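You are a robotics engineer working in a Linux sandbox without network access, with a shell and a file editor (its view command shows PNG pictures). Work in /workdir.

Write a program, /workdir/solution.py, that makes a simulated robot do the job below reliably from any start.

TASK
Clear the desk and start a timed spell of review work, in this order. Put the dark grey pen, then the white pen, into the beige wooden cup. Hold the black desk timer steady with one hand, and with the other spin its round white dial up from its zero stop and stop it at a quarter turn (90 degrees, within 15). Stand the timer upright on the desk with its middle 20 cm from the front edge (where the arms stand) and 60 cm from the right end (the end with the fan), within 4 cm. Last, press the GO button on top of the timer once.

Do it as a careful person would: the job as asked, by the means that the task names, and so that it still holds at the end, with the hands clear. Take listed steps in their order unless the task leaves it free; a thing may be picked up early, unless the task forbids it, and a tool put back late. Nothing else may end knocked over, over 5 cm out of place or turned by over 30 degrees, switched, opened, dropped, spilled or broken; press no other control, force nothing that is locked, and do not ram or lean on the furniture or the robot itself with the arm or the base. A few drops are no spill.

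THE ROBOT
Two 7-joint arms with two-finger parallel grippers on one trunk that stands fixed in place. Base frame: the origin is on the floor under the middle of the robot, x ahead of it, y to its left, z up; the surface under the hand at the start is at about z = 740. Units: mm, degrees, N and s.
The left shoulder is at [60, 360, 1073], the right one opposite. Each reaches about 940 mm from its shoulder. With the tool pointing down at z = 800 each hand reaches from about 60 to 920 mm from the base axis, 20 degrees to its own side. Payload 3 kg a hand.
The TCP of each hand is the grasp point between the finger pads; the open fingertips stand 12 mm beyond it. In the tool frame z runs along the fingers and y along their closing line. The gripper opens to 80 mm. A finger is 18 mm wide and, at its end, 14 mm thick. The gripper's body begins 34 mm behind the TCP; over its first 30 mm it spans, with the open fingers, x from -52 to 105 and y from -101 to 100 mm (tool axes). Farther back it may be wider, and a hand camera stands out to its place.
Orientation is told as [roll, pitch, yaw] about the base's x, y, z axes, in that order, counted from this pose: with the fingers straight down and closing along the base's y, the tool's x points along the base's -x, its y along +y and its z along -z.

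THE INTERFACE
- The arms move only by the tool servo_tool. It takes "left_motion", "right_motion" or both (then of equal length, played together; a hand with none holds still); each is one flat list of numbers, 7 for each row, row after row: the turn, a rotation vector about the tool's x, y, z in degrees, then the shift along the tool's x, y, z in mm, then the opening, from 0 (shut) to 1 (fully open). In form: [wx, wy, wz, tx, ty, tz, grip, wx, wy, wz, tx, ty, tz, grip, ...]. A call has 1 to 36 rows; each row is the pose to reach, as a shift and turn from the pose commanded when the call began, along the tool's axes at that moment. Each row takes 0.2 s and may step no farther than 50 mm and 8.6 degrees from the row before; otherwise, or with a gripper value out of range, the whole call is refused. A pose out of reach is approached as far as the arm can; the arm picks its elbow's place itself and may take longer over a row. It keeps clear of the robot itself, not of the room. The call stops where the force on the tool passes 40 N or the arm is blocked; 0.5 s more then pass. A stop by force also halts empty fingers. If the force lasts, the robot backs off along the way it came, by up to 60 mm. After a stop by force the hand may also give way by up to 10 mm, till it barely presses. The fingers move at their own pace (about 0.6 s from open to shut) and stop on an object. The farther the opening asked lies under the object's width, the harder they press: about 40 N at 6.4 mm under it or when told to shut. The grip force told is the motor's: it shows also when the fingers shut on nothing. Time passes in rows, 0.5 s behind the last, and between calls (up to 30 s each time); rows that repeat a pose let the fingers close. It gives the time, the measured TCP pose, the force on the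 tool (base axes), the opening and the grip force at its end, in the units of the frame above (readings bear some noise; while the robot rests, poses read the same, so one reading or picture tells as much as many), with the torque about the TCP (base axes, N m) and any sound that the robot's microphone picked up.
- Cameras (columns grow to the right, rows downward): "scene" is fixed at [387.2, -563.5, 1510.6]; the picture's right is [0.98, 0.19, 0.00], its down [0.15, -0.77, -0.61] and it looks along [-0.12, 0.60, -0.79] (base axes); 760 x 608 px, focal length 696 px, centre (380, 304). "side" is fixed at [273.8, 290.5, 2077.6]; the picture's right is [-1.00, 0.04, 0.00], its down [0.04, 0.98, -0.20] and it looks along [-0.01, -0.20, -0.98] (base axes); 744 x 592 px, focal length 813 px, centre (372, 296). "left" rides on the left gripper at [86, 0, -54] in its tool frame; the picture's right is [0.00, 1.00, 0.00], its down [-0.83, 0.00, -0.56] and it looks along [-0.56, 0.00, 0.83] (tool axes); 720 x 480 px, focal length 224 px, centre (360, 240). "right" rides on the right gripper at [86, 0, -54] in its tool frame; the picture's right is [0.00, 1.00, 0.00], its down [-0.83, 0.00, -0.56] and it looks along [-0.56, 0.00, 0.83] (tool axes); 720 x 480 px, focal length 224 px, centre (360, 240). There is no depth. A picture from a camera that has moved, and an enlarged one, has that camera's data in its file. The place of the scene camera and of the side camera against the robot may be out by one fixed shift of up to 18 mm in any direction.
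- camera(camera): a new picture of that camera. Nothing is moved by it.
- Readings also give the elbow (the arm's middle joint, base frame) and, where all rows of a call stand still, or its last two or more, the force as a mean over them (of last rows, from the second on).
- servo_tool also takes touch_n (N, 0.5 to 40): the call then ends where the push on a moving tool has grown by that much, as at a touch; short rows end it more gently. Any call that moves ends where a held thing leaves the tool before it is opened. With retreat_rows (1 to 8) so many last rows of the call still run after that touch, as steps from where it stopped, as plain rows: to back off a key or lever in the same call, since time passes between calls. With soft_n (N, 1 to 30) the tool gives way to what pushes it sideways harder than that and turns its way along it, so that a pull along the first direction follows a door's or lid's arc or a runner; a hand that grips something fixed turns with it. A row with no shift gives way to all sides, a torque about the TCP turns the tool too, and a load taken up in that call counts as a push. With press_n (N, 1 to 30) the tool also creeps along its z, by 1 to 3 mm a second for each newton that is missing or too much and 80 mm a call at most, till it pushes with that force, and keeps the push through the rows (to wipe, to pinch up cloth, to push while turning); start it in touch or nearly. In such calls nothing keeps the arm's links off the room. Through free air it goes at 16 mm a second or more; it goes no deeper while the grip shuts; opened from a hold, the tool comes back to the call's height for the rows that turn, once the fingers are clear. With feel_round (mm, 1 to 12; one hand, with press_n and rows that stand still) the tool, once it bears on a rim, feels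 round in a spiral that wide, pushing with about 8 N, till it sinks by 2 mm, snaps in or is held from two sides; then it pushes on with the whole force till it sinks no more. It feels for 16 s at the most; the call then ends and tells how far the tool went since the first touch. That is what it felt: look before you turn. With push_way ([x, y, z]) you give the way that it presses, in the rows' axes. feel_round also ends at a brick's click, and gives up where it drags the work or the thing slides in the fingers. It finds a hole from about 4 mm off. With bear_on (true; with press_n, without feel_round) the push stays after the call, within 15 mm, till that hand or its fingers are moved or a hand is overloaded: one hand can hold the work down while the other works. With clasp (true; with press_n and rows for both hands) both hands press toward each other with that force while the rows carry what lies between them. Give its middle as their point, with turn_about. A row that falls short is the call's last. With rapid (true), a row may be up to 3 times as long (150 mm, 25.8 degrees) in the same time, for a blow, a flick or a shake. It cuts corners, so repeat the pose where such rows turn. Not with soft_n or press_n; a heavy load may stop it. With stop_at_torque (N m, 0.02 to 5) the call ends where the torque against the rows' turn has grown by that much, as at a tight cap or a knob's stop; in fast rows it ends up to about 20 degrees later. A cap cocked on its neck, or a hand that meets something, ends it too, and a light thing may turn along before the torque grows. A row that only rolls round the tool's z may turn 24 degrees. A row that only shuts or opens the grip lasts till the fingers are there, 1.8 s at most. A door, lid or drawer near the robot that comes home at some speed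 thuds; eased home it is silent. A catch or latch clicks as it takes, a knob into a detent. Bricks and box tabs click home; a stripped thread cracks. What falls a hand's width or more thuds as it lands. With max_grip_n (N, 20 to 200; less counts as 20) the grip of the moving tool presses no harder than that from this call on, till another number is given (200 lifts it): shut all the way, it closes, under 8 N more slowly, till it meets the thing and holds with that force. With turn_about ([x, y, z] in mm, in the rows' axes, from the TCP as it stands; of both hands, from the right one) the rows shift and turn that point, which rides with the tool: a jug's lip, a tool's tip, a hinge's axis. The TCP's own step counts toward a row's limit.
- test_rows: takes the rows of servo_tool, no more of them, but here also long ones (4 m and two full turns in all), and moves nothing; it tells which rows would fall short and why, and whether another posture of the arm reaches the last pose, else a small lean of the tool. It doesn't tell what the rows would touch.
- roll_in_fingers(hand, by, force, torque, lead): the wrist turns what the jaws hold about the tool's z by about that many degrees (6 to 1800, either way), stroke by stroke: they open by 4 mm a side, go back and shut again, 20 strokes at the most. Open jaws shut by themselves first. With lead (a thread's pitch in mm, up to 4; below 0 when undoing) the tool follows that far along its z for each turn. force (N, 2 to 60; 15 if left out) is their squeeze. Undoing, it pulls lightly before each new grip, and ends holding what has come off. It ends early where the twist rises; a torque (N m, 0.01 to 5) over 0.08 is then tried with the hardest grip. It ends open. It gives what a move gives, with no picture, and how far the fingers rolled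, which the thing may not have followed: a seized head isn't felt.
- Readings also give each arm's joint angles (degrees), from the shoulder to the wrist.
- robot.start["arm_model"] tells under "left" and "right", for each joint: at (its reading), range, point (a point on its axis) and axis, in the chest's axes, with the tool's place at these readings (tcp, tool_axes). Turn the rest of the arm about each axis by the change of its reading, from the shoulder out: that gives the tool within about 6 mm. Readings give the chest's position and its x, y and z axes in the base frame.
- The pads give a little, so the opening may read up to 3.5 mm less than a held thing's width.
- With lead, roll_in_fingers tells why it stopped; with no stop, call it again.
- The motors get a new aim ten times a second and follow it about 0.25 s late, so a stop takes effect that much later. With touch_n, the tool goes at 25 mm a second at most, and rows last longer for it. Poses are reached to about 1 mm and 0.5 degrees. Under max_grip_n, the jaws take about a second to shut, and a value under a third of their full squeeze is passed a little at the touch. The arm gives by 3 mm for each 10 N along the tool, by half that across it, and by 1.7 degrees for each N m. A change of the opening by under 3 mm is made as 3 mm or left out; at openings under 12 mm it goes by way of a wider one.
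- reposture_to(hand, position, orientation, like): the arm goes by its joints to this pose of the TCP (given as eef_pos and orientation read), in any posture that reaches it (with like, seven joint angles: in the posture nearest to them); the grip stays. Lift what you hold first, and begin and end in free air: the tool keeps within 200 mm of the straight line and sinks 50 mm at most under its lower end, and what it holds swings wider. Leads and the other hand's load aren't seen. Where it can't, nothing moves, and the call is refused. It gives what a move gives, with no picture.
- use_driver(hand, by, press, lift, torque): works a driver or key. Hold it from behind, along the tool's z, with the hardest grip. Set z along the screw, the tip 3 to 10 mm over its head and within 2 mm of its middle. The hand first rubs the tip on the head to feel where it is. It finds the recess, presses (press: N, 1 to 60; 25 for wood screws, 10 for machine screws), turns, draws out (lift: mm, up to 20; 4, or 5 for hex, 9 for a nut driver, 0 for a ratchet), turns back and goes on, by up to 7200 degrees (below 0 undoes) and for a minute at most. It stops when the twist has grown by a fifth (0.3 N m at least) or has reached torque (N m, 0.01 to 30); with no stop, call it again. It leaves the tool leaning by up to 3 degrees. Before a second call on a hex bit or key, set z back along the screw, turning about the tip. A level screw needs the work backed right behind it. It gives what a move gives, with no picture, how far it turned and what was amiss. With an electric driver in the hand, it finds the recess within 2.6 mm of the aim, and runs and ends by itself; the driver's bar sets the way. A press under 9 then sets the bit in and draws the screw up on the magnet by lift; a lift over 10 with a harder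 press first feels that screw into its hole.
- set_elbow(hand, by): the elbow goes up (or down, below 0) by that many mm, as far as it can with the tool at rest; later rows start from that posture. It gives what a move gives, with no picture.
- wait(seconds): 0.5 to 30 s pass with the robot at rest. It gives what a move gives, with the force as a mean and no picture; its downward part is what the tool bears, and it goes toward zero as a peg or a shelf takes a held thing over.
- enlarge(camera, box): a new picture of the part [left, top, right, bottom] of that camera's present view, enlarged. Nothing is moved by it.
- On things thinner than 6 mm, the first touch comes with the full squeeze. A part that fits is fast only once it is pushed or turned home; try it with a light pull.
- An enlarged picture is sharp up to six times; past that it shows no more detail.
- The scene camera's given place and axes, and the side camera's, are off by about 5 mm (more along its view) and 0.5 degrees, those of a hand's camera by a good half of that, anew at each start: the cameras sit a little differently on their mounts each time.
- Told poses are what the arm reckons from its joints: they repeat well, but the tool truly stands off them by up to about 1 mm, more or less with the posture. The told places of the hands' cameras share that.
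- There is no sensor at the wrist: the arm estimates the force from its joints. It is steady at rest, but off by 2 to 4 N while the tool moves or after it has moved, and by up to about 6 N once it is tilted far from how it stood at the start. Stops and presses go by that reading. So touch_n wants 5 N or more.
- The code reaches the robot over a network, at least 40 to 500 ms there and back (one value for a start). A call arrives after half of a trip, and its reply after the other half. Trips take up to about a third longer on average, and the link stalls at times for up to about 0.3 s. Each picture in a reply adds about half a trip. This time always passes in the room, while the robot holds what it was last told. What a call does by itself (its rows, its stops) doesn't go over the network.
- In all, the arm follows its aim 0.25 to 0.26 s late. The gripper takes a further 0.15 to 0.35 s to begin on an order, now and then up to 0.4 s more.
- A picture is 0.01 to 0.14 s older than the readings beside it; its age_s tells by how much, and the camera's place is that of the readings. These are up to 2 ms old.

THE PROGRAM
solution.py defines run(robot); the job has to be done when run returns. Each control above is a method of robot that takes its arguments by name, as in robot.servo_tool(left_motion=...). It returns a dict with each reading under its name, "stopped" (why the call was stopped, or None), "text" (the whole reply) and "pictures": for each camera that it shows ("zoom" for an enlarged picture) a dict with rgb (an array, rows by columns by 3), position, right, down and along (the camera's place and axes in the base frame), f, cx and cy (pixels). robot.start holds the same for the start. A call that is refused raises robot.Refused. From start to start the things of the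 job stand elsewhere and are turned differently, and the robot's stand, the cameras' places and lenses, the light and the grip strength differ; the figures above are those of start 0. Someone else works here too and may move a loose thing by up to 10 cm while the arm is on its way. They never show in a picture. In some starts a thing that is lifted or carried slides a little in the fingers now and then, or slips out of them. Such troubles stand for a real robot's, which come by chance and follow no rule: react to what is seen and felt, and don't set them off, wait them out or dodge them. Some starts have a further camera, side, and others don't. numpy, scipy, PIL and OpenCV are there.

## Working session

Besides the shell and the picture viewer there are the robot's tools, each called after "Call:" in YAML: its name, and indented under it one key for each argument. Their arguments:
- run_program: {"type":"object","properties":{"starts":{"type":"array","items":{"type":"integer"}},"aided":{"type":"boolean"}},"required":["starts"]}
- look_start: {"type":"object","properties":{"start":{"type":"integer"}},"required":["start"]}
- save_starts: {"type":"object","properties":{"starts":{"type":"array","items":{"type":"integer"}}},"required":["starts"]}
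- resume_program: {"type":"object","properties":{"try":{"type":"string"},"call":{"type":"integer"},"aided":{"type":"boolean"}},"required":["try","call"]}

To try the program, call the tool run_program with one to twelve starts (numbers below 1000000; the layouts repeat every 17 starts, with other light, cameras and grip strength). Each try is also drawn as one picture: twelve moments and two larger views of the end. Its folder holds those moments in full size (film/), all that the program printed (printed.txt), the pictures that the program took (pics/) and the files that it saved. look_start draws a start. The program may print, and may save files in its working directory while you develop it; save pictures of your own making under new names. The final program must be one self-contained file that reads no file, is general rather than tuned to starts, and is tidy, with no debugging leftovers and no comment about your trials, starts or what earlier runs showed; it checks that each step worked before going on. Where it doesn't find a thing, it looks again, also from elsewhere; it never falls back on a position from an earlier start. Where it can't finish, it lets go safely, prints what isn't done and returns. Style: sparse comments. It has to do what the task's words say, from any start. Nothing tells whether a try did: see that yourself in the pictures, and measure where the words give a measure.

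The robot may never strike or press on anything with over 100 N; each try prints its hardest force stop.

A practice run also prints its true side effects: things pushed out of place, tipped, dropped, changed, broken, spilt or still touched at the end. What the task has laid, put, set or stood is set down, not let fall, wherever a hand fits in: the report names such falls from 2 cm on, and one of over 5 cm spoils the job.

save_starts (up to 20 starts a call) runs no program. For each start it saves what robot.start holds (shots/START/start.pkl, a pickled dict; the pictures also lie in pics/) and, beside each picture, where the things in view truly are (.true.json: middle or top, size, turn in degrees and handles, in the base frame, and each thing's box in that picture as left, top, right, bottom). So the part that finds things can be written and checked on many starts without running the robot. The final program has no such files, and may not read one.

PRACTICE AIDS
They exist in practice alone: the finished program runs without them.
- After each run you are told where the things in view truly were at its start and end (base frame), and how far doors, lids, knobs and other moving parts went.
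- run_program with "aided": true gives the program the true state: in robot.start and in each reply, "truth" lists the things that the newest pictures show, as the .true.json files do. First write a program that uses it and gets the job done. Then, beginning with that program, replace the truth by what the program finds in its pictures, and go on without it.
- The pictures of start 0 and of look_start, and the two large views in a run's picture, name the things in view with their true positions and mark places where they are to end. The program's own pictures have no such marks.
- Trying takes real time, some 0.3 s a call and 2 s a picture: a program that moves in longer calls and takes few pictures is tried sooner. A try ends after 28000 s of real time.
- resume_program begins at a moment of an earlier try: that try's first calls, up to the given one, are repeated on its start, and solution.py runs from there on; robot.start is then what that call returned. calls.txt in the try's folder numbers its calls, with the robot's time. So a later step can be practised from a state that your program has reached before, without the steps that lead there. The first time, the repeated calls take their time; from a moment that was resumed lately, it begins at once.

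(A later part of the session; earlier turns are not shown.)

```bash
cd /workdir/dev; cat a_head.py b_arm.py
```

```text
"""Pens into the cup, the timer's dial to a quarter turn, the timer to its place, GO."""
from collections import Counter, namedtuple
from contextlib import suppress
from itertools import product

import cv2
import numpy as np
from scipy import ndimage
from scipy.spatial.transform import Rotation as Rot

DESK = 740.0
UP = np.array([0., 0., 1.])
HAND_DOWN = np.diag([-1., 1., -1.])
CAMERA = np.array([86., 0., -54.])

Pen = namedtuple('Pen', 'name length width dark least_score')
GREY_PEN = Pen('dark grey pen', 135., 8., True, 0.43)
WHITE_PEN = Pen('white pen', 122., 10., False, 0.64)
PENS = GREY_PEN, WHITE_PEN
BLUR = 1.5  # by which a pen seen nearly end-on looks longer

CUP_RADIUS, CUP_INNER, CUP_HEIGHT, CUP_FLOOR = 31., 26., 85., 6.

# The timer's frame: origin under its middle, x toward the display's end, the face toward -y, z up.
TIMER_SIZE = np.array([125., 45., 83.])
TIMER_ROUNDING = 9.
DIAL = np.array([-28., -27., 44.])
DIAL_RADIUS, KNOB_RADIUS, KNOB_FRONT = 23.5, 11., -45.
BUTTON = np.array([30., 0., 85.])

# Grips on the timer: x, z, lean and the camera's side. The usual ones leave room at the dial for the other hand.
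USUAL_GRIPS = [(35, 60, 20, 1), (35, 60, 20, -1), (41, 60, 0, 1), (41, 60, 0, -1)]
SPARE_GRIPS = [(43, 63, 40, 1), (43, 63, 40, -1), (40, 65, -15, -1), (20, 65, 0, -1), (18, 70, -25, -1)]

DIAL_GOAL = 90.
GOAL_FROM_FRONT, GOAL_FROM_END = 200., 600.
WORK_DEPTH = 450.

# Places of the left and the right hand for a look over the whole desk.
LOOKOUTS = [([370, 270, 1130], [370, -350, 1130]),
            ([430, 220, 1150], [420, -260, 1120]),
            ([400, 350, 1160], [390, -420, 1160])]


class Failed(Exception):
    """An attempt at a step came to nothing."""


class Slipped(Failed):
    """The held thing has left the fingers."""


# ---------------------------------------------------------------- geometry

def unit(v):
    v = np.asarray(v, float)
    return v / np.linalg.norm(v, axis=-1, keepdims=True)


def heading(degrees):
    a = np.radians(degrees)
    return np.stack([np.cos(a), np.sin(a), np.zeros_like(a)], -1)


def bearing(v):
    return np.degrees(np.arctan2(v[1], v[0]))


def wrap(degrees):
    return (degrees + 180) % 360 - 180


def pose(place=(0, 0, 0), turn=np.eye(3)):
    T = np.eye(4)
    T[:3, :3], T[:3, 3] = turn, place
    return T


def shift(*by):
    return pose(np.ravel(by))


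def spin(axis, degrees):
    return pose(turn=Rot.from_euler(axis, degrees, degrees=True).as_matrix())


def frame(z, x):
    """Axes with this z, and an x as near as can be to the given one."""
    z = unit(z)
    x = unit(x - z * np.dot(x, z))
    return np.column_stack([x, np.cross(z, x), z])


def apply(T, points):
    return np.asarray(points) @ T[:3, :3].T + T[:3, 3]


def difference(A, B):
    """Turn (degrees) and shift (mm) from pose A to pose B, in A's axes."""
    D = np.linalg.inv(A) @ B
    return Rot.from_matrix(D[:3, :3]).as_rotvec(degrees=True), D[:3, 3]


def apart(A, B):
    turn, move = difference(A, B)
    return np.linalg.norm(move), np.linalg.norm(turn)


def between(A, B, part):
    turn, move = difference(A, B)
    return A @ pose(move * part, Rot.from_rotvec(turn * part, degrees=True).as_matrix())


def standing(place, yaw, height=0):
    return shift(place[0], place[1], DESK + height) @ spin('z', yaw)


def ring(radius, height, count=24):
    return radius * heading(np.arange(count) * 360 / count) + height * UP


def box_skin(box, step):
    grid = np.stack(np.meshgrid(*[np.linspace(a, b, int((b - a) / step) + 2) for a, b in box], indexing='ij'), -1)
    outside = np.ones(grid.shape[:3], bool)
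    outside[1:-1, 1:-1, 1:-1] = False
    return grid[outside]


def hand_boxes(gap):
    """Fingers (the first four), body, back box, camera, stalk and wrist, as limits along the tool's axes."""
    g = gap / 2
    return np.array([[-9, 9, g, g + 14, -7, 12], [-9, 9, -g - 14, -g, -7, 12],
                     [-11, 11, g + 4, g + 25, -34, -7], [-11, 11, -g - 25, -g - 4, -34, -7],
                     [-21, 21, -102, 102, -126, -34], [-52, -21, -18, 18, -82, -44],
                     [74, 111, -14, 14, -83, -48], [21, 74, -6, 6, -98, -70],
                     [-46, 46, -46, 46, -260, -92], [-70, 0, 20, 92, -155, -108]], float).reshape(-1, 3, 2)


def hand_skin(gap, step=12):
    return np.vstack([box_skin(box, step) for box in hand_boxes(gap)])


def box_distance(boxes, points):
    beyond = np.maximum(boxes[:, None, :, 0] - points, points - boxes[:, None, :, 1])
    return np.sqrt((np.maximum(beyond, 0) ** 2).sum(2).min(initial=1e6))


def segment(a, b, step=5):
    return np.linspace(a, b, int(np.linalg.norm(np.subtract(b, a)) / step) + 2)


def pen_ends(pen, T):
    return apply(T, np.outer([-0.5, 0.5], [pen.length, 0, 0]))


def nearest(a, b):
    return np.linalg.norm(a[:, None] - b, axis=2).min(initial=1e3)


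TIMER_BOX = np.column_stack([-TIMER_SIZE * [.5, .5, 0], TIMER_SIZE * [.5, .5, 1]])
DIAL_BOX = np.array([DIAL[0] + [-KNOB_RADIUS, KNOB_RADIUS] * np.ones(2), [KNOB_FRONT, TIMER_BOX[1, 0]],
                     DIAL[2] + [-KNOB_RADIUS, KNOB_RADIUS] * np.ones(2)])
TIMER_BOXES = np.array([TIMER_BOX, DIAL_BOX])
TIMER_SKIN = np.vstack([box_skin(box, 12) for box in TIMER_BOXES])
CUP_SKIN = np.vstack([ring(CUP_RADIUS, z) for z in np.linspace(0, CUP_HEIGHT, 8)])


# ---------------------------------------------------------------- arms

class Chain:
    """Kinematics of one arm, for many postures at once."""

    def __init__(self, start, side):
        model = start['arm_model'][side]
        origin, axes = np.array(start['chest position']), np.array(start['chest axes'])
        self.at = np.array(model['at'])
        self.low, self.high = np.array(model['range']).T
        self.points = origin + np.array(model['point']) @ axes
        self.axes = unit(np.array(model['axis']) @ axes)
        tool = np.array(model['tool_axes']) @ axes
        self.tool = pose(origin + np.array(model['tcp']) @ axes, frame(tool[2], tool[0]))

    def forward(self, q):
        """Tool poses, joint places and joint axes."""
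        T = np.tile(np.eye(4), (len(q), 1, 1))
        points, axes = [], []
        for i in range(7):
            points.append(T[:, :3, :3] @ self.points[i] + T[:, :3, 3])
            axes.append(T[:, :3, :3] @ self.axes[i])
            turn = Rot.from_rotvec(np.radians(q[:, i] - self.at[i])[:, None] * self.axes[i])
            T[:, :3, :3] = T[:, :3, :3] @ turn.as_matrix()
            T[:, :3, 3] = points[-1] - T[:, :3, :3] @ self.points[i]
        return T @ self.tool, np.stack(points, 1), np.stack(axes, 1)

    def seed(self, poses):
        out = poses[:, :3, 3] - 200 * poses[:, :3, 2] - self.points[0]
        q = np.tile([0., 0., 0., 120., 0., 60., 0.], (len(poses), 1))
        q[:, 0] = bearing(out.T) * self.axes[0, 2]
        tools, _, axes = self.forward(q)
        twist = Rot.from_matrix(poses[:, :3, :3] @ tools[:, :3, :3].transpose(0, 2, 1)).as_quat()
        roll = 2 * np.degrees(np.arctan2((twist[:, :3] * axes[:, 6]).sum(1), twist[:, 3]))
        middle = (self.low[6] + self.high[6]) / 2
        q[:, 6] = np.clip(middle + wrap(roll - middle), self.low[6], self.high[6])
        return q

    def inverse(self, poses, q, rounds):
        """Elbow-up postures near q, and their ease: degrees to a joint limit or a singularity, -1 if out of reach."""
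        for k in range(rounds):
            tools, points, axes = self.forward(q)
            turn = Rot.from_matrix(poses[:, :3, :3] @ tools[:, :3, :3].transpose(0, 2, 1)).as_rotvec()
            miss = np.hstack([(poses[:, :3, 3] - tools[:, :3, 3]) / 300, turn])
            Jt = np.concatenate([np.cross(axes, tools[:, None, :3, 3] - points) / 300, axes], 2)
            J = Jt.transpose(0, 2, 1)
            relax = np.maximum(self.low + 30 - q, 0) - np.maximum(q - self.high + 30, 0)
            relax -= q * [0, 0, 0.4, 0, 0.05, 0, 0]
            relax = np.radians(relax)[..., None] * (0.5 if k < rounds - 4 else 0)
            step = Jt @ np.linalg.solve(J @ Jt + 1e-3 * np.eye(6), miss[..., None] - J @ relax) + relax
            step = np.degrees(step[..., 0])
            q = np.clip(q + step / np.maximum(1, np.abs(step).max(1, keepdims=True) / 25), self.low, self.high)
        to_limit = np.minimum(q - self.low, self.high - q).min(1)
        ease = np.minimum(to_limit, 110 * np.linalg.svd(J, compute_uv=False)[:, -1])
        return q, np.where(np.abs(miss).max(1) < 0.005, ease, -1)

    def track(self, paths, q=None):
        """Postures along each path of poses, and each path's least ease."""
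        paths = np.asarray(paths)
        if q is None:
            q = self.inverse(paths[:, 0], self.seed(paths[:, 0]), 30)[0]
        q = np.broadcast_to(q, (len(paths), 7))
        postures, eases = [], []
        for k in range(paths.shape[1]):
            q, ease = self.inverse(paths[:, k], q, 10)
            postures.append(q)
            eases.append(ease)
        return np.stack(postures, 1), np.min(eases, 0)


class Arm:
    def __init__(self, robot, side, readings):
        self.robot, self.side, self.readings = robot, side, readings
        self.sign = 1 if side == 'left' else -1
        self.chain = Chain(robot.start, side)
        self.opening = min(self.gap, 80.)
        self.load = None
        picture = robot.start['pictures'][side]
        self.camera_axes = self.tool[:3, :3].T @ np.column_stack([picture['right'], picture['down'], picture['along']])
        self.focus, self.picture_size = picture['f'], np.array(picture['rgb'].shape[1::-1])
        self.white, self.camera_error = None, np.zeros(3)

    @property
    def tool(self):
        turn = Rot.from_euler('xyz', self.readings[self.side + '_orientation'], degrees=True).as_matrix()
        return pose(self.readings[self.side + '_eef_pos'], turn @ HAND_DOWN)

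    @property
    def joints(self):
        return np.array(self.readings[self.side + '_joint angles'], float)

    @property
    def gap(self):
        return self.readings[self.side + '_finger_gap']

    def holds(self, width):
        return abs(self.gap - width) < 4 and self.readings[self.side + '_finger_force'] > 8

    def elbow(self, q):
        return self.chain.forward(q[None])[1][0, 3]

    def links(self, q):
        """Centres of balls of about 68 mm radius that cover wrist and forearm."""
        points = self.chain.forward(np.atleast_2d(q))[1]
        return points[:, 4, None] + np.array([0, .15, .3, .5])[:, None] * (points[:, 3] - points[:, 4])[:, None]

    def room(self, poses, postures, obstacles, gap, load=()):
        """Least distance of hand, load and forearm from the obstacles, and of hand and forearm from the desk."""
        boxes = np.concatenate([hand_boxes(gap), np.reshape(load, (-1, 3, 2))])
        corners = np.vstack([box_skin(box, 1e3) for box in hand_boxes(gap)[4:]])
        columns = segment(*(self.chain.points[0] * [1, -1, 0] + np.outer([DESK, DESK + 650], UP)), 50)
        least = 1e3
        for T, balls in zip(poses, self.links(postures)):
            near = obstacles[np.linalg.norm(obstacles - apply(T, [0, 0, -70]), axis=1) < 260]
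            least = min(least, box_distance(boxes, (near - T[:3, 3]) @ T[:3, :3]), apply(T, corners)[:, 2].min() - DESK,
                        nearest(balls, obstacles) - 68, balls[:, 2].min() - 68 - DESK, nearest(balls, columns) - 290)
        return least

    def send(self, poses, **options):
        start = self.tool
        rows = [[*np.concatenate(difference(start, T)), self.opening / 80] for T in poses]
        reply = self.robot.servo_tool(**{self.side + '_motion': np.ravel(rows).tolist()}, **options)
        self.readings.update(reply)
        if 'left the tool' in (reply['stopped'] or ''):
            raise Slipped('it slipped out of the fingers')
        return reply

    def follow(self, path, mm=40, degrees=8, **options):
        """Goes through the poses, easing in and out, and returns why it was stopped, or None."""
        path = [self.tool, *path]
        steps = [max(np.divide(apart(A, B), (mm, degrees))) + 1e-6 for A, B in zip(path, path[1:])]
        marks = np.concatenate([[0], np.cumsum(steps)])
        count = int(np.ceil(marks[-1])) + (2 if marks[-1] > 0.3 else 0)
        pace = np.minimum(np.minimum(np.arange(count) + 1, count - np.arange(count)) / 3, 1)
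        spots = np.interp(np.cumsum(pace) / pace.sum() * marks[-1], marks, np.arange(len(path)))
        poses = [between(path[k], path[k + 1], spot - k) for spot in spots for k in [min(int(spot), len(path) - 2)]]
        while poses:
            count = 1
            while count < min(36, len(poses)) and apart(self.tool, poses[count])[1] < 160:
                count += 1
            reply = self.send(poses[:count], **options)
            if reply['stopped']:
                return reply['stopped']
            distance, angle = apart(self.tool, poses[count - 1])
            if distance > 8 or angle > 3:
                return 'the arm fell short'
            poses = poses[count:]
        return None

    def go(self, *path, **options):
        stopped = self.follow(path, **options)
        if stopped:
            raise Failed(f'the {self.side} arm did not get through: {stopped}')

    def grip(self, opening):
        """Sets the fingers' opening, and returns why they were stopped, or None."""
        self.opening = float(opening)
        return self.send([self.tool])['stopped']

    def rise(self, by):
        self.follow([shift(0, 0, by) @ self.tool])

    def look(self):
        """The first picture, taken over the desk with open fingers, also tells the camera's colour cast and place."""
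        picture = self.robot.camera(camera=self.side)['pictures'][self.side]
        if self.white is None:
            self.white = np.median(picture['rgb'][130:250, 250:470], axis=(0, 1))
            self.camera_error = camera_error(View(picture, self))
        return View(picture, self)

    def look_closely(self, target, radius):
        local = (apply(np.linalg.inv(self.tool), target) - CAMERA) @ self.camera_axes
        half = self.picture_size / 2 / np.clip(self.picture_size[1] / 2 * local[2] / (self.focus * radius), 1, 6)
        middle = np.clip(self.picture_size / 2 + self.focus * local[:2] / local[2], half, self.picture_size - half)
        box = np.round([*(middle - half), *(middle + half)]).astype(int).tolist()
        return View(self.robot.enlarge(camera=self.side, box=box)['pictures']['zoom'], self)
```

```bash
cd /workdir/dev; wc -l c_vision.py d_job.py; sed -n 1,400p d_job.py
```

```text
  362 c_vision.py
  718 d_job.py
 1080 total
# ---------------------------------------------------------------- the job

def pen_grip(pen, lying, toward, end, lean):
    """Tool pose that pinches a lying pen near one end, just clear of the desk, the other end about `toward`."""
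    along = lying[:3, 0] * np.sign(lying[:3, 0] @ toward)
    s, c = np.sin(np.radians(lean)), np.cos(np.radians(lean))
    place = lying[:3, 3] - along * (pen.length / 2 - end)
    return pose([*place[:2], DESK + 12 * c + 9 * s + 1.3], frame(along * s - UP * c, along))


def held_ends(pen, grip):
    """The far and the near end of a held pen, in the tool's frame."""
    return pen_ends(pen, np.linalg.inv(grip))[::1 if grip[0, 3] > 0 else -1]


def bounds(ends):
    return np.column_stack([ends.min(0) - 5, ends.max(0) + 5])


def timer_grip(at, height, lean, camera_side):
    """Tool pose, in the timer's frame, that holds it from above and beside the dial."""
    s, c = np.sin(np.radians(lean)), np.cos(np.radians(lean))
    return pose([at, 0, height], frame([-s, 0, -c], [-camera_side, 0, 0]))


def knob_grip(roll, away=0, lean=0):
    """Tool pose, in the timer's frame, on the knob; rolls from 0 to 90 keep it off the holding hand."""
    knob = pose([DIAL[0], KNOB_FRONT + 5, DIAL[2]], frame([0, 1, 0], [0, 0, -1]))
    return knob @ spin('y', lean) @ spin('z', roll + 5) @ shift(0, 0, -6 - away)


def button_touch(yaw, side):
    """Tool pose, in the timer's frame, with a corner of the shut fingers on the button, which is narrower than they."""
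    return pose(BUTTON, frame(-UP, heading(yaw))) @ spin('y', 16) @ spin('x', 14 * side) @ shift(8, -12 * side, -12)


def camera_pose(place, target, yaw):
    """Tool pose that puts the hand's camera at this place, with the target in the free part of its picture."""
    return pose(place, frame(np.subtract(target, place), heading(yaw) + 0.01 * UP)) @ spin('y', 14) @ shift(-CAMERA)


def carry_path(A, B, height, long_way):
    """Poses of the timer from A to B, upright and at a height over the desk in between."""
    turn = wrap(bearing(B[:3, 0]) - bearing(A[:3, 0]))
    if long_way:
        turn -= np.copysign(360, turn)
    way = [standing(A[:2, 3] + part * (B[:2, 3] - A[:2, 3]), bearing(A[:3, 0]) + part * turn, height)
           for part in np.linspace(0, 1, 13)]
    return [A, between(A, way[0], 0.5), *way, between(way[-1], B, 0.5), B]


def open_spots(spots, near, obstacles, enough):
    """The four of these spots that best keep off the obstacles without being far away."""
    def cost(spot):
        return np.linalg.norm(spot - near) / 5 - min(nearest(spot[None], obstacles), enough)
    return sorted(spots, key=cost)[:4]


def merit(room, ease):
    """Worth of a plan by its clearance and its ease; minus infinity where either is too small."""
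    return min(room, 25) + min(ease, 25) if room >= 6 and ease >= 6 else -np.inf


class Job:
    def __init__(self, robot):
        self.robot = robot
        self.readings = dict(robot.start)
        self.arms = [Arm(robot, side, self.readings) for side in ('left', 'right')]
        self.desk = self.cup = self.timer = None
        self.clutter = np.zeros((0, 3))
        self.lying, self.in_cup = {}, {}
        self.dial_set = self.started = False
        self.tried, self.blocked_ways = Counter(), []
        self.setbacks = 0

    def other(self, arm):
        return self.arms[1 - self.arms.index(arm)]

    def park_pose(self, arm):
        return pose([340, 720 * arm.sign, DESK + 400], HAND_DOWN)

    def obstacles(self, *without):
        found = [self.clutter] + [segment(*pen_ends(pen, T)) for pen, T in self.lying.items() if pen not in without]
        if self.timer is not None and 'timer' not in without:
            found.append(apply(self.timer, TIMER_SKIN))
        if self.cup is not None and 'cup' not in without:
            found.append(self.cup + CUP_SKIN)
            found += [self.cup + segment(*ends) for ends in self.in_cup.values()]
        return np.vstack(found)

    def body(self, arm):
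        balls = arm.links(arm.joints)[0][:, None] + 68 * unit(box_skin([[-1, 1]] * 3, 1.5))
        return np.vstack([apply(arm.tool, hand_skin(arm.gap, 20)), *balls])

    def travel(self, arm, goal, posture=None, load=(), without=(), mm=40):
        """Swings the arm to a pose, over whatever stands in the way."""
        if posture is None:
            postures, ease = arm.chain.track([[goal]])
            if ease[0] < 0:
                raise Failed('that place is out of reach')
            posture = postures[0, 0]
        postures = np.linspace(arm.joints, posture, 25)
        path = arm.chain.forward(postures)[0]
        path[0], path[-1] = arm.tool, goal
        obstacles = np.vstack([self.obstacles(*without), self.body(self.other(arm))])
        rooms = [arm.room([T], [q], obstacles, arm.opening, load) for T, q in ((path[0], postures[0]), (goal, posture))]
        for floor in DESK + np.arange(0, 420, 40):
            raised = np.array([shift(0, 0, max(0, floor - T[2, 3])) @ T for T in path])
            lifted = arm.chain.inverse(raised, postures, 6)[0]
            if arm.room(raised, lifted, obstacles, arm.opening, load) >= min(25, min(rooms) - 3):
                break
        else:
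            raise Failed('there is no clear way')
        stopped = arm.follow([*raised, goal], mm=mm)
        if stopped not in (None, 'the arm fell short'):
            raise Failed(f'the {arm.side} arm was stopped: {stopped}')
        if stopped:
            self.reposture(arm, goal, posture)
        elif goal[2, 3] > DESK + 330 and np.linalg.norm(arm.elbow(arm.joints) - arm.elbow(posture)) > 200:
            with suppress(self.robot.Refused):
                self.reposture(arm, goal, posture)

    def reposture(self, arm, goal, posture):
        """Where the rows lead the arm into a dead end, it goes by its joints, high over the desk."""
        arm.rise(max(0, DESK + 330 - arm.tool[2, 3]))
        high = shift(0, 0, max(0, DESK + 330 - goal[2, 3])) @ goal
        angles = Rot.from_matrix(high[:3, :3] @ HAND_DOWN).as_euler('xyz', degrees=True)
        self.readings.update(self.robot.reposture_to(hand=arm.side, position=high[:3, 3].tolist(),
                                                     orientation=angles.tolist(), like=posture.tolist()))
        arm.go(goal)

    def park(self, arm):
        if apart(arm.tool, self.park_pose(arm))[0] > 20:
            self.travel(arm, self.park_pose(arm), mm=48)

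    def best_path(self, arms, paths, gap, without):
        """Of these short paths, the one that suits one of the arms best: the arm, the path and its first posture."""
        obstacles = self.obstacles(*without)
        best = (-np.inf,)
        for arm in arms:
            for path, q, ease in zip(paths, *arm.chain.track(paths)):
                if ease >= 6:
                    score = merit(arm.room(path, q, obstacles, gap), ease) - np.abs(q[0] - arm.joints).max() / 30
                    best = max(best, (score, arm, path, q[0]), key=first)
        if best[0] == -np.inf:
            raise Failed('no hand gets there')
        return best[1:]

    def visit(self, paths, gap, *without):
        arm, path, posture = self.best_path(self.arms, np.array(paths), gap, without)
        self.park(self.other(arm))
        arm.opening = gap
        self.travel(arm, path[0], posture)
        return arm, path

    # ------------------------------------------------------------ looking over the desk

    def hide_things(self, view):
        view.hide(apply(self.timer, TIMER_SKIN), 4)
        for points in (CUP_SKIN, *[np.vstack(ends[:, None] + ring(12, 0, 6)) for ends in self.in_cup.values()]):
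            view.hide(self.cup + points, 4)

    def find_pens(self, views, pens):
        """Takes a close look at each likely streak, till the pens are plainly seen."""
        best = {pen: (pen.least_score, None) for pen in pens}
        for T in streaks(views, self.desk) if pens else ():
            points = segment(*pen_ends(GREY_PEN, T))
            sights = [np.isfinite(view.sample('light', points)).mean() / np.linalg.norm(view.place - T[:3, 3])
                      for view in views]
            view = self.arms[np.argmax(sights)].look_closely(T[:3, 3], 110)
            self.hide_things(view)
            best = {pen: max(best[pen], fit_lying_pen(view, pen, T, [0, 0, 9, 30, 14, 0]), key=first) for pen in pens}
            if all(best[pen][0] > pen.least_score + 0.12 for pen in pens):
                break
        return {pen: T for pen, (_, T) in best.items() if T is not None}

    def look_over_desk(self):
        places = dict(zip(self.arms, LOOKOUTS[self.setbacks % len(LOOKOUTS)]))
        for arm in sorted(self.arms, key=lambda arm: arm.sign * arm.tool[1, 3]):
            if arm.load is None:
                arm.opening = 80
            self.travel(arm, pose(places[arm], HAND_DOWN), mm=48)
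        views = [arm.look() for arm in self.arms]
        self.desk = self.desk or find_desk(views)
        if self.desk is None:
            raise Failed("the desk's edges are not seen")
        return views

    def survey(self):
        """Finds the timer, the cup, the pens on the desk and what else stands about."""
        views = self.look_over_desk()
        (timer_seen, timer), (cup_seen, cup) = find_timer(views, self.desk), find_cup(views, self.desk)
        if timer_seen < 0.38 or cup_seen < 0.43:
            raise Failed('the timer or the cup is not seen')
        self.timer, self.cup = timer, cup
        for view in views:
            self.hide_things(view)
        if not any(arm.load for arm in self.arms):
            self.lying = self.find_pens(views, [pen for pen in PENS if pen not in self.in_cup])
            for view in views:
                for pen, T in self.lying.items():
                    view.hide(pen_ends(pen, T), 6)
            self.clutter = find_clutter(views, self.desk)

    # ------------------------------------------------------------ pens

    def pen_grips(self, pen, ends, leans):
        """Free grips on the lying pen, best first: score, arm, the grip's figures and the posture above it."""
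        lying = self.lying[pen]
        obstacles = self.obstacles(pen)
        options = [(way * lying[:3, 0], end, lean) for way in (1, -1) for end in ends for lean in leans]
        paths = np.array([[shift(0, 0, z) @ pen_grip(pen, lying, *option) for z in (70, 35, 0)] for option in options])
        plans = []
        for arm in self.arms:
            for (toward, end, lean), path, q, ease in zip(options, paths, *arm.chain.track(paths)):
                if ease >= 6:
                    score = merit(arm.room(path, q, obstacles, 28), ease) - abs(lean - 30) / 3 - end / 3
                    score += arm.sign * (lying[1, 3] + self.cup[1]) / 50 - 12 * self.tried[pen, arm.side, toward[0] > 0]
                    plans.append((score, arm, (toward, end, lean), q[0]))
        return sorted((plan for plan in plans if plan[0] > -np.inf), key=first, reverse=True)

    def plan_pen(self, pen):
        """Best grip from which the pen can go into the cup, or None."""
        lying = self.lying[pen]
        best = (-np.inf,)
        for score, arm, option, q in self.pen_grips(pen, (24, 32), (40, 30, 18, 5)):
            if score + 60 > best[0]:
                grip = np.linalg.inv(lying) @ pen_grip(pen, lying, *option)
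                score += min(60, self.plan_insertion(arm, held_ends(pen, grip))[0])
                if score > best[0]:
                    best = score, arm, option, q
        return best[1:] or None

    def plan_insertion(self, arm, ends):
        """Best way into the cup for a pen whose low and top end lie so in the hand: score, path and first posture."""
        axis = unit(ends[0] - ends[1])
        lowest = np.clip(CUP_HEIGHT + 27 - ends[0] @ axis, CUP_FLOOR + 4, CUP_FLOOR + 16)
        others = np.vstack([np.zeros((0, 3)), *[segment(*other, 3) for other in self.in_cup.values()]])
        offsets = np.vstack([np.zeros(3), ring(11, 0, 8)])
        slacks, paths = [], []
        for azimuth in range(0, 360, 20):
            for tilt in (8, 16):
                down = -heading(azimuth) * np.sin(np.radians(tilt)) - UP * np.cos(np.radians(tilt))
                turn = frame(down, heading(azimuth)) @ frame(axis, UP).T
                heights = np.linspace(155, lowest, 37)
                ways = offsets[:, None] + 65 * UP + np.outer(heights - 65, down / down[2])
                rooms = [min(CUP_INNER - 5 - np.linalg.norm(way[heights < CUP_HEIGHT, :2], axis=1).max(),
                             nearest(way, others) - 9) for way in ways]
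                slacks.append(min(max(rooms), 12))
                tips = ways[np.argmax(rooms), [0, 13, 24, 36]]
                paths.append([pose(self.cup + tip - turn @ ends[0], turn) for tip in tips])
        obstacles = np.vstack([self.obstacles('cup'), self.cup + others])
        bonuses = 1.6 * np.array(slacks)
        for way in self.blocked_ways:
            bonuses -= 12 * (np.array(paths)[:, 0, :3, 2] @ way > 0.9)
        if not self.in_cup:
            # The pen will lean away from the hand, so either hand should be able to come the same way next.
            bonuses += np.minimum(self.other(arm).chain.track(np.array(paths)[:, -1:])[1] - 25, 0) / 2
        best = -np.inf, None, None
        for bonus, path, q, ease in zip(bonuses, paths, *arm.chain.track(paths)):
            if merit(25, ease) + bonus > best[0]:
                room = min(arm.room(path, q, obstacles, 26), 2 * arm.room(path[-1:], q[-1:], self.cup + CUP_SKIN, 26))
                if merit(room, ease) + bonus > best[0]:
                    best = merit(room, ease) + bonus, path, q[0]
        return best

    def check_pen(self, arm, pen, reach, turns):
        score, lying = fit_lying_pen(arm.look(), pen, self.lying[pen], reach, turns)
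        if score < 0.8 * pen.least_score or np.linalg.norm(lying[:3, 3] - self.lying[pen][:3, 3]) > 1.3 * reach[3]:
            raise Failed(f'the {pen.name} is not where it was')
        self.lying[pen] = lying

    def take_pen(self, pen, arm, option, posture):
        self.tried[pen, arm.side, option[0][0] > 0] += 1
        self.park(self.other(arm))
        arm.opening = 28
        self.travel(arm, shift(0, 0, 70) @ pen_grip(pen, self.lying[pen], *option), posture)
        self.check_pen(arm, pen, [0, 0, 7, 18, 10, 0], (0, 180))
        arm.go(shift(0, 0, 25) @ pen_grip(pen, self.lying[pen], *option))
        self.check_pen(arm, pen, [0, 0, 4, 10, 4, 0], (0,))
        goal = pen_grip(pen, self.lying[pen], *option)
        if not arm.follow([shift(0, 0, 14) @ goal, shift(0, 0, 4) @ goal], mm=5, touch_n=7):
            arm.follow([goal], mm=0.6, touch_n=5)
        if arm.tool[2, 3] > goal[2, 3] + 3.5:
            raise Failed('the hand met something above the pen')
        if arm.tool[2, 3] < goal[2, 3] - 0.5:
            arm.rise(1)
        if arm.grip(0):
            # The fingertips have caught on the desk.
            arm.rise(1)
            arm.grip(0)
        if not arm.holds(pen.width - 1):
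            raise Failed('the fingers missed the pen')
        meant = np.linalg.inv(self.lying[pen]) @ arm.tool
        score, grip = fit_held_pen(arm.look(), pen, meant, lifted=False)
        if score < 0.15 or abs(grip[0, 3] - meant[0, 3]) > 12:
            raise Failed('the pen was caught in the wrong place')
        arm.load = pen, grip
        del self.lying[pen]
        arm.go(shift(0, 0, 100) @ arm.tool, mm=25)

    def pen_shifted(self, arm):
        """Sees anew how the pen sits in the hand."""
        pen, was = arm.load
        if not arm.holds(pen.width - 1):
            raise Slipped('the pen is no longer in the fingers')
        score, grip = fit_held_pen(arm.look(), pen, was, lifted=True)
        if score > 0.15:
            arm.load = pen, grip
        return np.linalg.norm(held_ends(*arm.load)[0] - held_ends(pen, was)[0]) > 5

    def cup_in(self, view):
        """The cup's place as this view shows it, or None if it is not where it was."""
        score, cup = fit_cup([view], self.cup, 12)
        return cup if score > 0.15 and np.linalg.norm(cup - self.cup) < 12 else None

    def insert_pen(self, arm):
        """One try at lowering the held pen to the cup's floor; tells whether it stands there."""
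        self.pen_shifted(arm)
        ends = held_ends(*arm.load)
        _, path, posture = self.plan_insertion(arm, ends)
        if path is None:
            raise Failed('there is no way into the cup')
        self.park(self.other(arm))
        self.travel(arm, path[0], posture, bounds(ends), mm=30)
        if self.pen_shifted(arm):
            return False
        path = shift(path[0][:3, :3] @ (ends[0] - held_ends(*arm.load)[0])) @ np.array(path)
        for goal, leeway in zip(path[1:], (4, 4, 12)):
            arm.follow([goal], mm=5, touch_n=5)
            if apart(arm.tool, goal)[0] > leeway or self.cup_in(arm.look()) is None:
                break
        else:
            return True
        self.blocked_ways.append(arm.tool[:3, 2])
        arm.go(path[0], mm=20)
        self.survey()
        return False

    def lay_pen_down(self, arm):
        """Lays the held pen in the open."""
        self.pen_shifted(arm)
        pen, grip = arm.load
        spots = [self.desk.goal + [x, y, 0] for x in (-100, -50) for y in range(-300, 401, 50)]
        tools = [standing(spot, yaw, pen.width / 2) @ grip
                 for spot in open_spots(spots, arm.tool[:3, 3], self.obstacles(), 200) for yaw in range(0, 360, 30)]
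        sunk = max(0, DESK - apply(tools[0], hand_skin(arm.gap))[:, 2].min())
        paths = np.array([[shift(0, 0, sunk + z) @ T for z in (60, 8, -2)] for T in tools])
        _, path, posture = self.best_path([arm], paths, 28, ())
        self.park(self.other(arm))
        self.travel(arm, path[0], posture, bounds(held_ends(pen, grip)), mm=30)
        arm.go(path[1], mm=15)
        arm.follow([path[2]], mm=0.6, touch_n=5)
        arm.grip(28)
        arm.load = None
        arm.rise(80)

    def free_pen(self, pen):
        """A pen that can't be taken by an end is laid elsewhere first, or the timer is moved from beside it."""
        grips = self.pen_grips(pen, (18, 30, 45, 60), (50, 35, 20, 0))
        if grips:
            self.take_pen(pen, *grips[0][1:])
            self.lay_pen_down(grips[0][1])
        else:
            self.move_timer_from(self.lying[pen][:3, 3])

    def view_of_cup(self, pen, aside):
        target = self.cup + CUP_HEIGHT * UP
        poses = [[camera_pose(target + 185 * UP + aside * heading(yaw), target, yaw)] for yaw in range(0, 360, 45)]
        # Till it is seen, the pen counts as an upright obstacle.
        self.in_cup[pen] = np.outer([CUP_FLOOR, CUP_FLOOR + pen.length], UP)
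        try:
            return self.visit(poses, 80)[0].look_closely(target, 80)
        finally:
            del self.in_cup[pen]

    def look_into_cup(self, pen):
        """Looks from above and, since a pen that points at the camera hardly shows, if need be from aside."""
        best = 0.08, None
        for aside in (0, 90):
            view = self.view_of_cup(pen, aside)
            cup = self.cup_in(view)
            if cup is None:
                raise Failed('the cup is not where it was')
            best = max(best, fit_pen_in_cup(view, pen, cup), key=first)
            if best[0] > 0.25:
                break
        if best[1] is None:
            raise Failed(f'the {pen.name} is not in the cup')
        self.in_cup[pen] = best[1]

    def put_in_cup(self, pen):
        """Tells whether the pen is in the cup now."""
        self.survey()
        self.blocked_ways = []
        if pen in self.lying:
            plan = self.plan_pen(pen)
            if plan is None:
                self.free_pen(pen)
                return False
```

```bash
cd /workdir/dev; sed -n 400,800p d_job.py
```

```text
                return False
            self.take_pen(pen, *plan)
            arm = plan[0]
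            if not any(self.insert_pen(arm) for _ in range(5)):
                raise Failed('the pen does not go in')
            arm.grip(26)
            arm.load = None
            arm.go(arm.tool @ shift(0, 0, -45), mm=15)
            arm.rise(90)
        self.look_into_cup(pen)
        return True

    # ------------------------------------------------------------ timer

    def plan_stations(self, turner, obstacles):
        """Poses of the timer, tipped back just over the desk, at which this hand can turn the dial; best first."""
        goal = self.desk.goal
        stations = [standing(goal + [x, y, 0], 90 + turner.sign * (90 + swing), 26) @ spin('x', -40)
                    for x in (-100, -50, 0) for y in range(-200, 301, 100) for swing in range(-40, 61, 20)
                    if np.hypot(x, y) > 80]
        grips = [knob_grip(roll, 70) for roll in (90, 45, 0)] + [knob_grip(roll) for roll in (0, 22, 45, 68, 90)]
        paths = np.array([[station @ grip for grip in grips] for station in stations])
        postures, eases = turner.chain.track(paths)
        plans = []
        for station, path, q, ease in zip(stations, paths, postures, eases):
            if ease >= 10:
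                detour = np.linalg.norm(station[:2, 3] - goal[:2])
                score = merit(turner.room(path, q, obstacles, 40), ease) - detour / 40
                if score > -np.inf:
                    plans.append((score, station, q[0]))
        return sorted(plans, key=lambda plan: -plan[0])

    def plan_carry(self, arm, grip, start, ends, obstacles, posture=None):
        """Best way to carry the timer to one of these poses: score, the timer's path and the postures."""
        options = list(product(range(len(ends)), (20, 170), (False, True)))
        routes = [carry_path(start, ends[end], height, long_way) for end, height, long_way in options]
        postures, eases = arm.chain.track(np.array(routes) @ grip, posture)
        best = -np.inf, None, None, None
        for (end, height, long_way), route, q, ease in zip(options, routes, postures, eases):
            cost = height / 6 + 4 * long_way + end / 4
            if merit(25, ease) - cost > best[0]:
                rooms = [box_distance(TIMER_BOXES, apply(np.linalg.inv(T), obstacles)) for T in route]
                room = min(min(rooms[3:]) + 5, rooms[0] + 15, arm.room(np.array(route) @ grip, q, obstacles, 60))
                if merit(room, ease) - cost > best[0]:
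                    best = merit(room, ease) - cost, end, route, q
        return best

    def rest_poses(self, yaw):
        return [standing(self.desk.goal + by, yaw + turn)
                for by in (np.zeros(3), *ring(18, 0, 4)) for turn in (0, 30, -30, 70, -70)]

    def timer_moves(self, arm, grips, ends):
        """Ways for this hand to bring the timer to one of the ends: score, grip, first and last posture, which end."""
        obstacles = self.obstacles('timer')
        for at, height, lean, camera_side in grips if ends else ():
            grip = timer_grip(at, height, lean, camera_side)
            path = [shift(0, 0, z) @ self.timer @ grip for z in (90, 45, 0)]
            postures, ease = arm.chain.track([path])
            score = merit(arm.room(path, postures[0], obstacles, 76), ease[0]) + lean / 5 + 2 * camera_side
            score -= 6 * max(0, self.tried[arm.side, grip.tobytes()] - 1)
            if score > -np.inf:
                there, k, route, q = self.plan_carry(arm, grip, self.timer, ends, obstacles, postures[0, -1])
                if route is not None:
                    yield score + there, grip, postures[0, 0], q[-1], k

    def plan_dial(self):
        """Holding hand, its grip and posture, the station and the other hand's posture; None if there is no way."""
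        obstacles = self.obstacles('timer')
        best = (-np.inf,)
        for holder in self.arms:
            stations = self.plan_stations(self.other(holder), obstacles)[:24]
            ends = [station for _, station, _ in stations]
            for score, grip, posture, last, k in self.timer_moves(holder, USUAL_GRIPS, ends):
                worth, station, turner_posture = stations[k]
                rests = self.rest_poses(bearing(station[:3, 0]))[:5]
                score += worth + max(0, self.plan_carry(holder, grip, station, rests, obstacles, last)[0])
                if score > best[0]:
                    best = score, holder, grip, posture, station, turner_posture
        return best[1:] or None

    def check_timer(self, arm):
        score, timer = fit_timer([arm.look()], self.timer, [0, 0, 9, 15, 15, 0], pivot=pose(turn=self.timer[:3, :3].T))
        if score < 0.28 or apart(timer, self.timer)[0] > 13:
            raise Failed('the timer is not where it was')
        self.timer = timer

    def timer_shifted(self, arm):
        """Sees anew how the timer sits in the hand."""
        if not arm.holds(TIMER_SIZE[1]):
            raise Slipped('the timer is no longer in the fingers')
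        was = arm.load[1]
        score, grip = fit_held_timer(arm.look(), was)
        distance, angle = apart(was, grip)
        shifted = score > 0.4 and (distance > 6 or angle > 4)
        arm.load = 'timer', grip if shifted else was
        self.timer = arm.tool @ np.linalg.inv(arm.load[1])
        return shifted

    def carry(self, arm, ends):
        """Takes the held timer to the best of these poses, or to above it if it is on the desk."""
        grip = arm.load[1]
        start = arm.tool @ np.linalg.inv(grip)
        for posture in (arm.joints, None):
            route = self.plan_carry(arm, grip, start, ends, self.obstacles('timer'), posture)[2]
            if route is not None:
                break
        else:
            raise Failed('there is no way to carry the timer')
        end = shift(0, 0, max(0, DESK + 20 - route[-1][2, 3])) @ route[-1]
        arm.go(*[T @ grip for T in (*route[1:-2], end)], mm=20, degrees=5)
        for _ in range(3):
            if not self.timer_shifted(arm):
                break
            arm.go(end @ arm.load[1], mm=10, degrees=3)

    def take_timer(self, arm, grip, posture):
        self.tried[arm.side, grip.tobytes()] += 1
        self.park(self.other(arm))
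        arm.opening = 76
        self.travel(arm, shift(0, 0, 90) @ self.timer @ grip, posture)
        self.check_timer(arm)
        arm.go(shift(0, 0, 42) @ self.timer @ grip, mm=20)
        self.check_timer(arm)
        arm.go(shift(0, 0, 38) @ self.timer @ grip, self.timer @ grip, mm=5, touch_n=5)
        self.check_timer(arm)
        if apart(arm.tool, self.timer @ grip)[0] > 7:
            raise Failed('the timer is not between the fingers as it should be')
        arm.grip(TIMER_SIZE[1] - 6)
        if not arm.holds(TIMER_SIZE[1]):
            raise Failed('the fingers missed the timer')
        arm.load = 'timer', grip
        self.timer_shifted(arm)

    def set_down_timer(self, arm):
        for _ in range(3):
            if self.timer[2, 2] < 0.99:
                upright = standing(self.timer[:3, 3], bearing(self.timer[:3, 0]), 20)
                arm.follow([upright @ arm.load[1]], mm=10, degrees=4)
                self.timer_shifted(arm)
            arm.follow([shift(0, 0, DESK - 6 - self.timer[2, 3]) @ arm.tool], mm=4, touch_n=6)
            self.timer_shifted(arm)
            if apply(self.timer, TIMER_SKIN)[:, 2].min() < DESK + 4:
                break
        arm.grip(76)
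        arm.load = None
        arm.rise(90)

    def move_timer(self, ends):
        """Stands the timer at the best of these poses."""
        for grips in (USUAL_GRIPS, SPARE_GRIPS):
            plans = [(score, arm, grip, posture) for arm in self.arms
                     for score, grip, posture, _, _ in self.timer_moves(arm, grips, ends)]
            if plans:
                break
        else:
            raise Failed('the timer cannot be taken where it stands')
        _, arm, grip, posture = max(plans, key=first)
        self.take_timer(arm, grip, posture)
        self.carry(arm, ends)
        self.set_down_timer(arm)

    def move_timer_from(self, place):
        if np.linalg.norm(self.timer[:3, 3] - place) > 220:
            raise Failed('the pen cannot be taken where it lies')
        spots = [self.desk.goal + [-50, y, 0] for y in range(-300, 401, 50)]
        spots = open_spots(spots, self.timer[:3, 3], np.vstack([self.obstacles('timer'), place]), 230)
        self.move_timer([standing(spot, bearing(self.timer[:3, 0]) + turn) for spot in spots for turn in (0, 45, -45)])

    def read_dial(self, views, reach):
        """The timer's pose as the dial's disc shows it, and the dial's angle."""
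        score, timer = fit_dial(views, self.timer, reach)
        angle = dial_angle(views, timer)
        if score < 0.35 or angle is None:
            raise Failed('the dial is not seen')
        return timer, angle

    def grip_knob(self, arm, tool):
        arm.go(tool @ shift(0, 0, -70), tool @ shift(0, 0, -30))
        arm.go(tool, mm=5, touch_n=6)
        arm.grip(2 * KNOB_RADIUS - 4)
        if not arm.holds(2 * KNOB_RADIUS):
            raise Failed('the fingers missed the knob')

    def right_timer(self):
        """A timer that has fallen on its back is tipped up by its knob, over its lower back edge."""
        if self.timer[2, 1] > -0.98:
            raise Failed('the timer lies so that it cannot be taken')
        edge = shift(0, TIMER_SIZE[1] / 2 - TIMER_ROUNDING, TIMER_ROUNDING)
        tips = np.array([edge @ spin('x', angle) @ np.linalg.inv(edge) for angle in range(0, 81, 16)])
        arm, path = self.visit([[self.timer @ knob_grip(roll, 70, lean), *self.timer @ tips @ knob_grip(roll, 0, lean)]
                                for roll in (-25, -5, 15, 155, 175, 195) for lean in (15, 28, 40)], 40, 'timer')
        grip = np.linalg.inv(self.timer) @ path[1]
        self.check_timer(arm)
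        timer = self.read_dial([arm.look_closely(apply(self.timer, DIAL), 60)], [6, 0, 6])[0]
        self.grip_knob(arm, timer @ grip)
        arm.go(*timer @ tips @ grip, mm=8, degrees=4)
        arm.grip(40)
        arm.go(arm.tool @ shift(0, 0, -70), mm=20)
        arm.rise(100)

    def turn_dial(self, holder, turner, posture):
        turner.opening = 40
        self.travel(turner, self.timer @ knob_grip(90, 130), posture)
        for _ in range(4):
            self.timer_shifted(holder)
            views = []
            for roll in (90, 0):
                turner.go(self.timer @ knob_grip(roll, 70))
                views.append(turner.look_closely(apply(self.timer, DIAL), 60))
            timer, angle = self.read_dial(views, [10, 10, 10])
            if abs(angle - DIAL_GOAL) < 6:
                break
            turn = np.clip(DIAL_GOAL - angle, -90, 92)
            self.grip_knob(turner, timer @ knob_grip(max(0, -turn)))
            turner.go(turner.tool @ spin('z', turn), degrees=4)
            turner.grip(40)
            turner.go(turner.tool @ shift(0, 0, -70), mm=20)
        else:
            raise Failed('the dial does not come to its mark')
        self.dial_set = True
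        turner.go(turner.tool @ shift(0, 0, -60))
        self.park(turner)

    def set_timer(self):
        """Turns the dial and stands the timer in its place; it goes there first if no hand can hold it for the dial."""
        plan = None if self.dial_set else self.plan_dial()
        if plan is None:
            return self.move_timer(self.rest_poses(bearing(self.timer[:3, 0]) + (0 if self.dial_set else 45)))
        holder, grip, posture, station, turner_posture = plan
        self.take_timer(holder, grip, posture)
        self.carry(holder, [station])
        if apart(grip, holder.load[1])[0] < 8:
            self.turn_dial(holder, self.other(holder), turner_posture)
        self.carry(holder, self.rest_poses(bearing(station[:3, 0])))
        self.set_down_timer(holder)

    def look_at_dial(self):
        poses = [[self.timer @ camera_pose(DIAL + [0, -110, 120], DIAL, yaw)] for yaw in range(0, 360, 45)]
        arm, _ = self.visit(poses, 80)
        self.check_timer(arm)
        angle = self.read_dial([arm.look_closely(apply(self.timer, DIAL), 60)], [8, 0, 8])[1]
        self.dial_set = abs(angle - DIAL_GOAL) < 10

    def press_go(self):
        arm, path = self.visit([[shift(0, 0, z) @ self.timer @ button_touch(yaw, side) for z in (60, 0)]
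                                for yaw in range(0, 360, 30) for side in (1, -1)], 0, 'timer')
        touch = np.linalg.inv(self.timer) @ path[-1]
        self.check_timer(arm)
        arm.go(shift(0, 0, 14) @ self.timer @ touch, mm=20)
        self.check_timer(arm)
        self.readings.pop('heard', None)
        arm.follow([shift(0, 0, z) @ self.timer @ touch for z in (10, -9)], mm=1.2, touch_n=10)
        self.started = 'click' in str(self.readings.get('heard'))
        arm.rise(100)

    def in_place(self):
        return self.timer[2, 2] > 0.98 and np.linalg.norm((self.timer[:3, 3] - self.desk.goal)[:2]) < 27

    def tend_timer(self):
        """Does what the timer needs next; tells whether nothing was left to do."""
        self.survey()
        if self.timer[2, 2] < 0.98:
            self.right_timer()
        elif not (self.dial_set and self.in_place()):
            self.set_timer()
        elif not self.started:
            self.look_at_dial()
            if self.dial_set:
                self.press_go()
        else:
            return True
        return False

    # ------------------------------------------------------------ setbacks

    def put_down(self, arm):
        if arm.load[0] == 'timer':
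            self.timer_shifted(arm)
            self.set_down_timer(arm)
        else:
            self.lay_pen_down(arm)

    def let_go(self):
        """Draws the free hand back, puts down what is held, and lifts both hands clear."""
        for arm in sorted(self.arms, key=lambda arm: arm.load is not None):
            if arm.load:
                with suppress(Failed, self.robot.Refused):
                    self.put_down(arm)
            arm.load = None
            with suppress(Failed, self.robot.Refused):
                arm.grip(max(arm.opening, min(80, arm.gap + 20)))
                if arm.tool[2, 2] > -0.85:
                    arm.follow([arm.tool @ shift(0, 0, -70)], mm=20)
                arm.rise(max(0, DESK + 220 - arm.tool[2, 3]))

    def attempt(self, tries, step, *arguments):
        for _ in range(tries):
            try:
                if step(*arguments):
                    return True
            except (Failed, self.robot.Refused) as trouble:
                print(f'Setback: {trouble}.')
                self.setbacks += 1
                self.let_go()
        return False

    def undone(self):
        checks = {f'the {pen.name} into the cup': pen in self.in_cup for pen in PENS}
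        checks['the dial to a quarter turn'] = self.dial_set
        checks['the timer to its place'] = self.timer is not None and self.in_place()
        checks['the press on GO'] = self.started
        return [name for name, done in checks.items() if not done]


def run(robot):
    job = Job(robot)
    if all(job.attempt(10, job.put_in_cup, pen) for pen in PENS):
        job.attempt(10, job.tend_timer)
    print('Not done: ' + ', '.join(job.undone()) + '.' if job.undone() else 'Done.')
```

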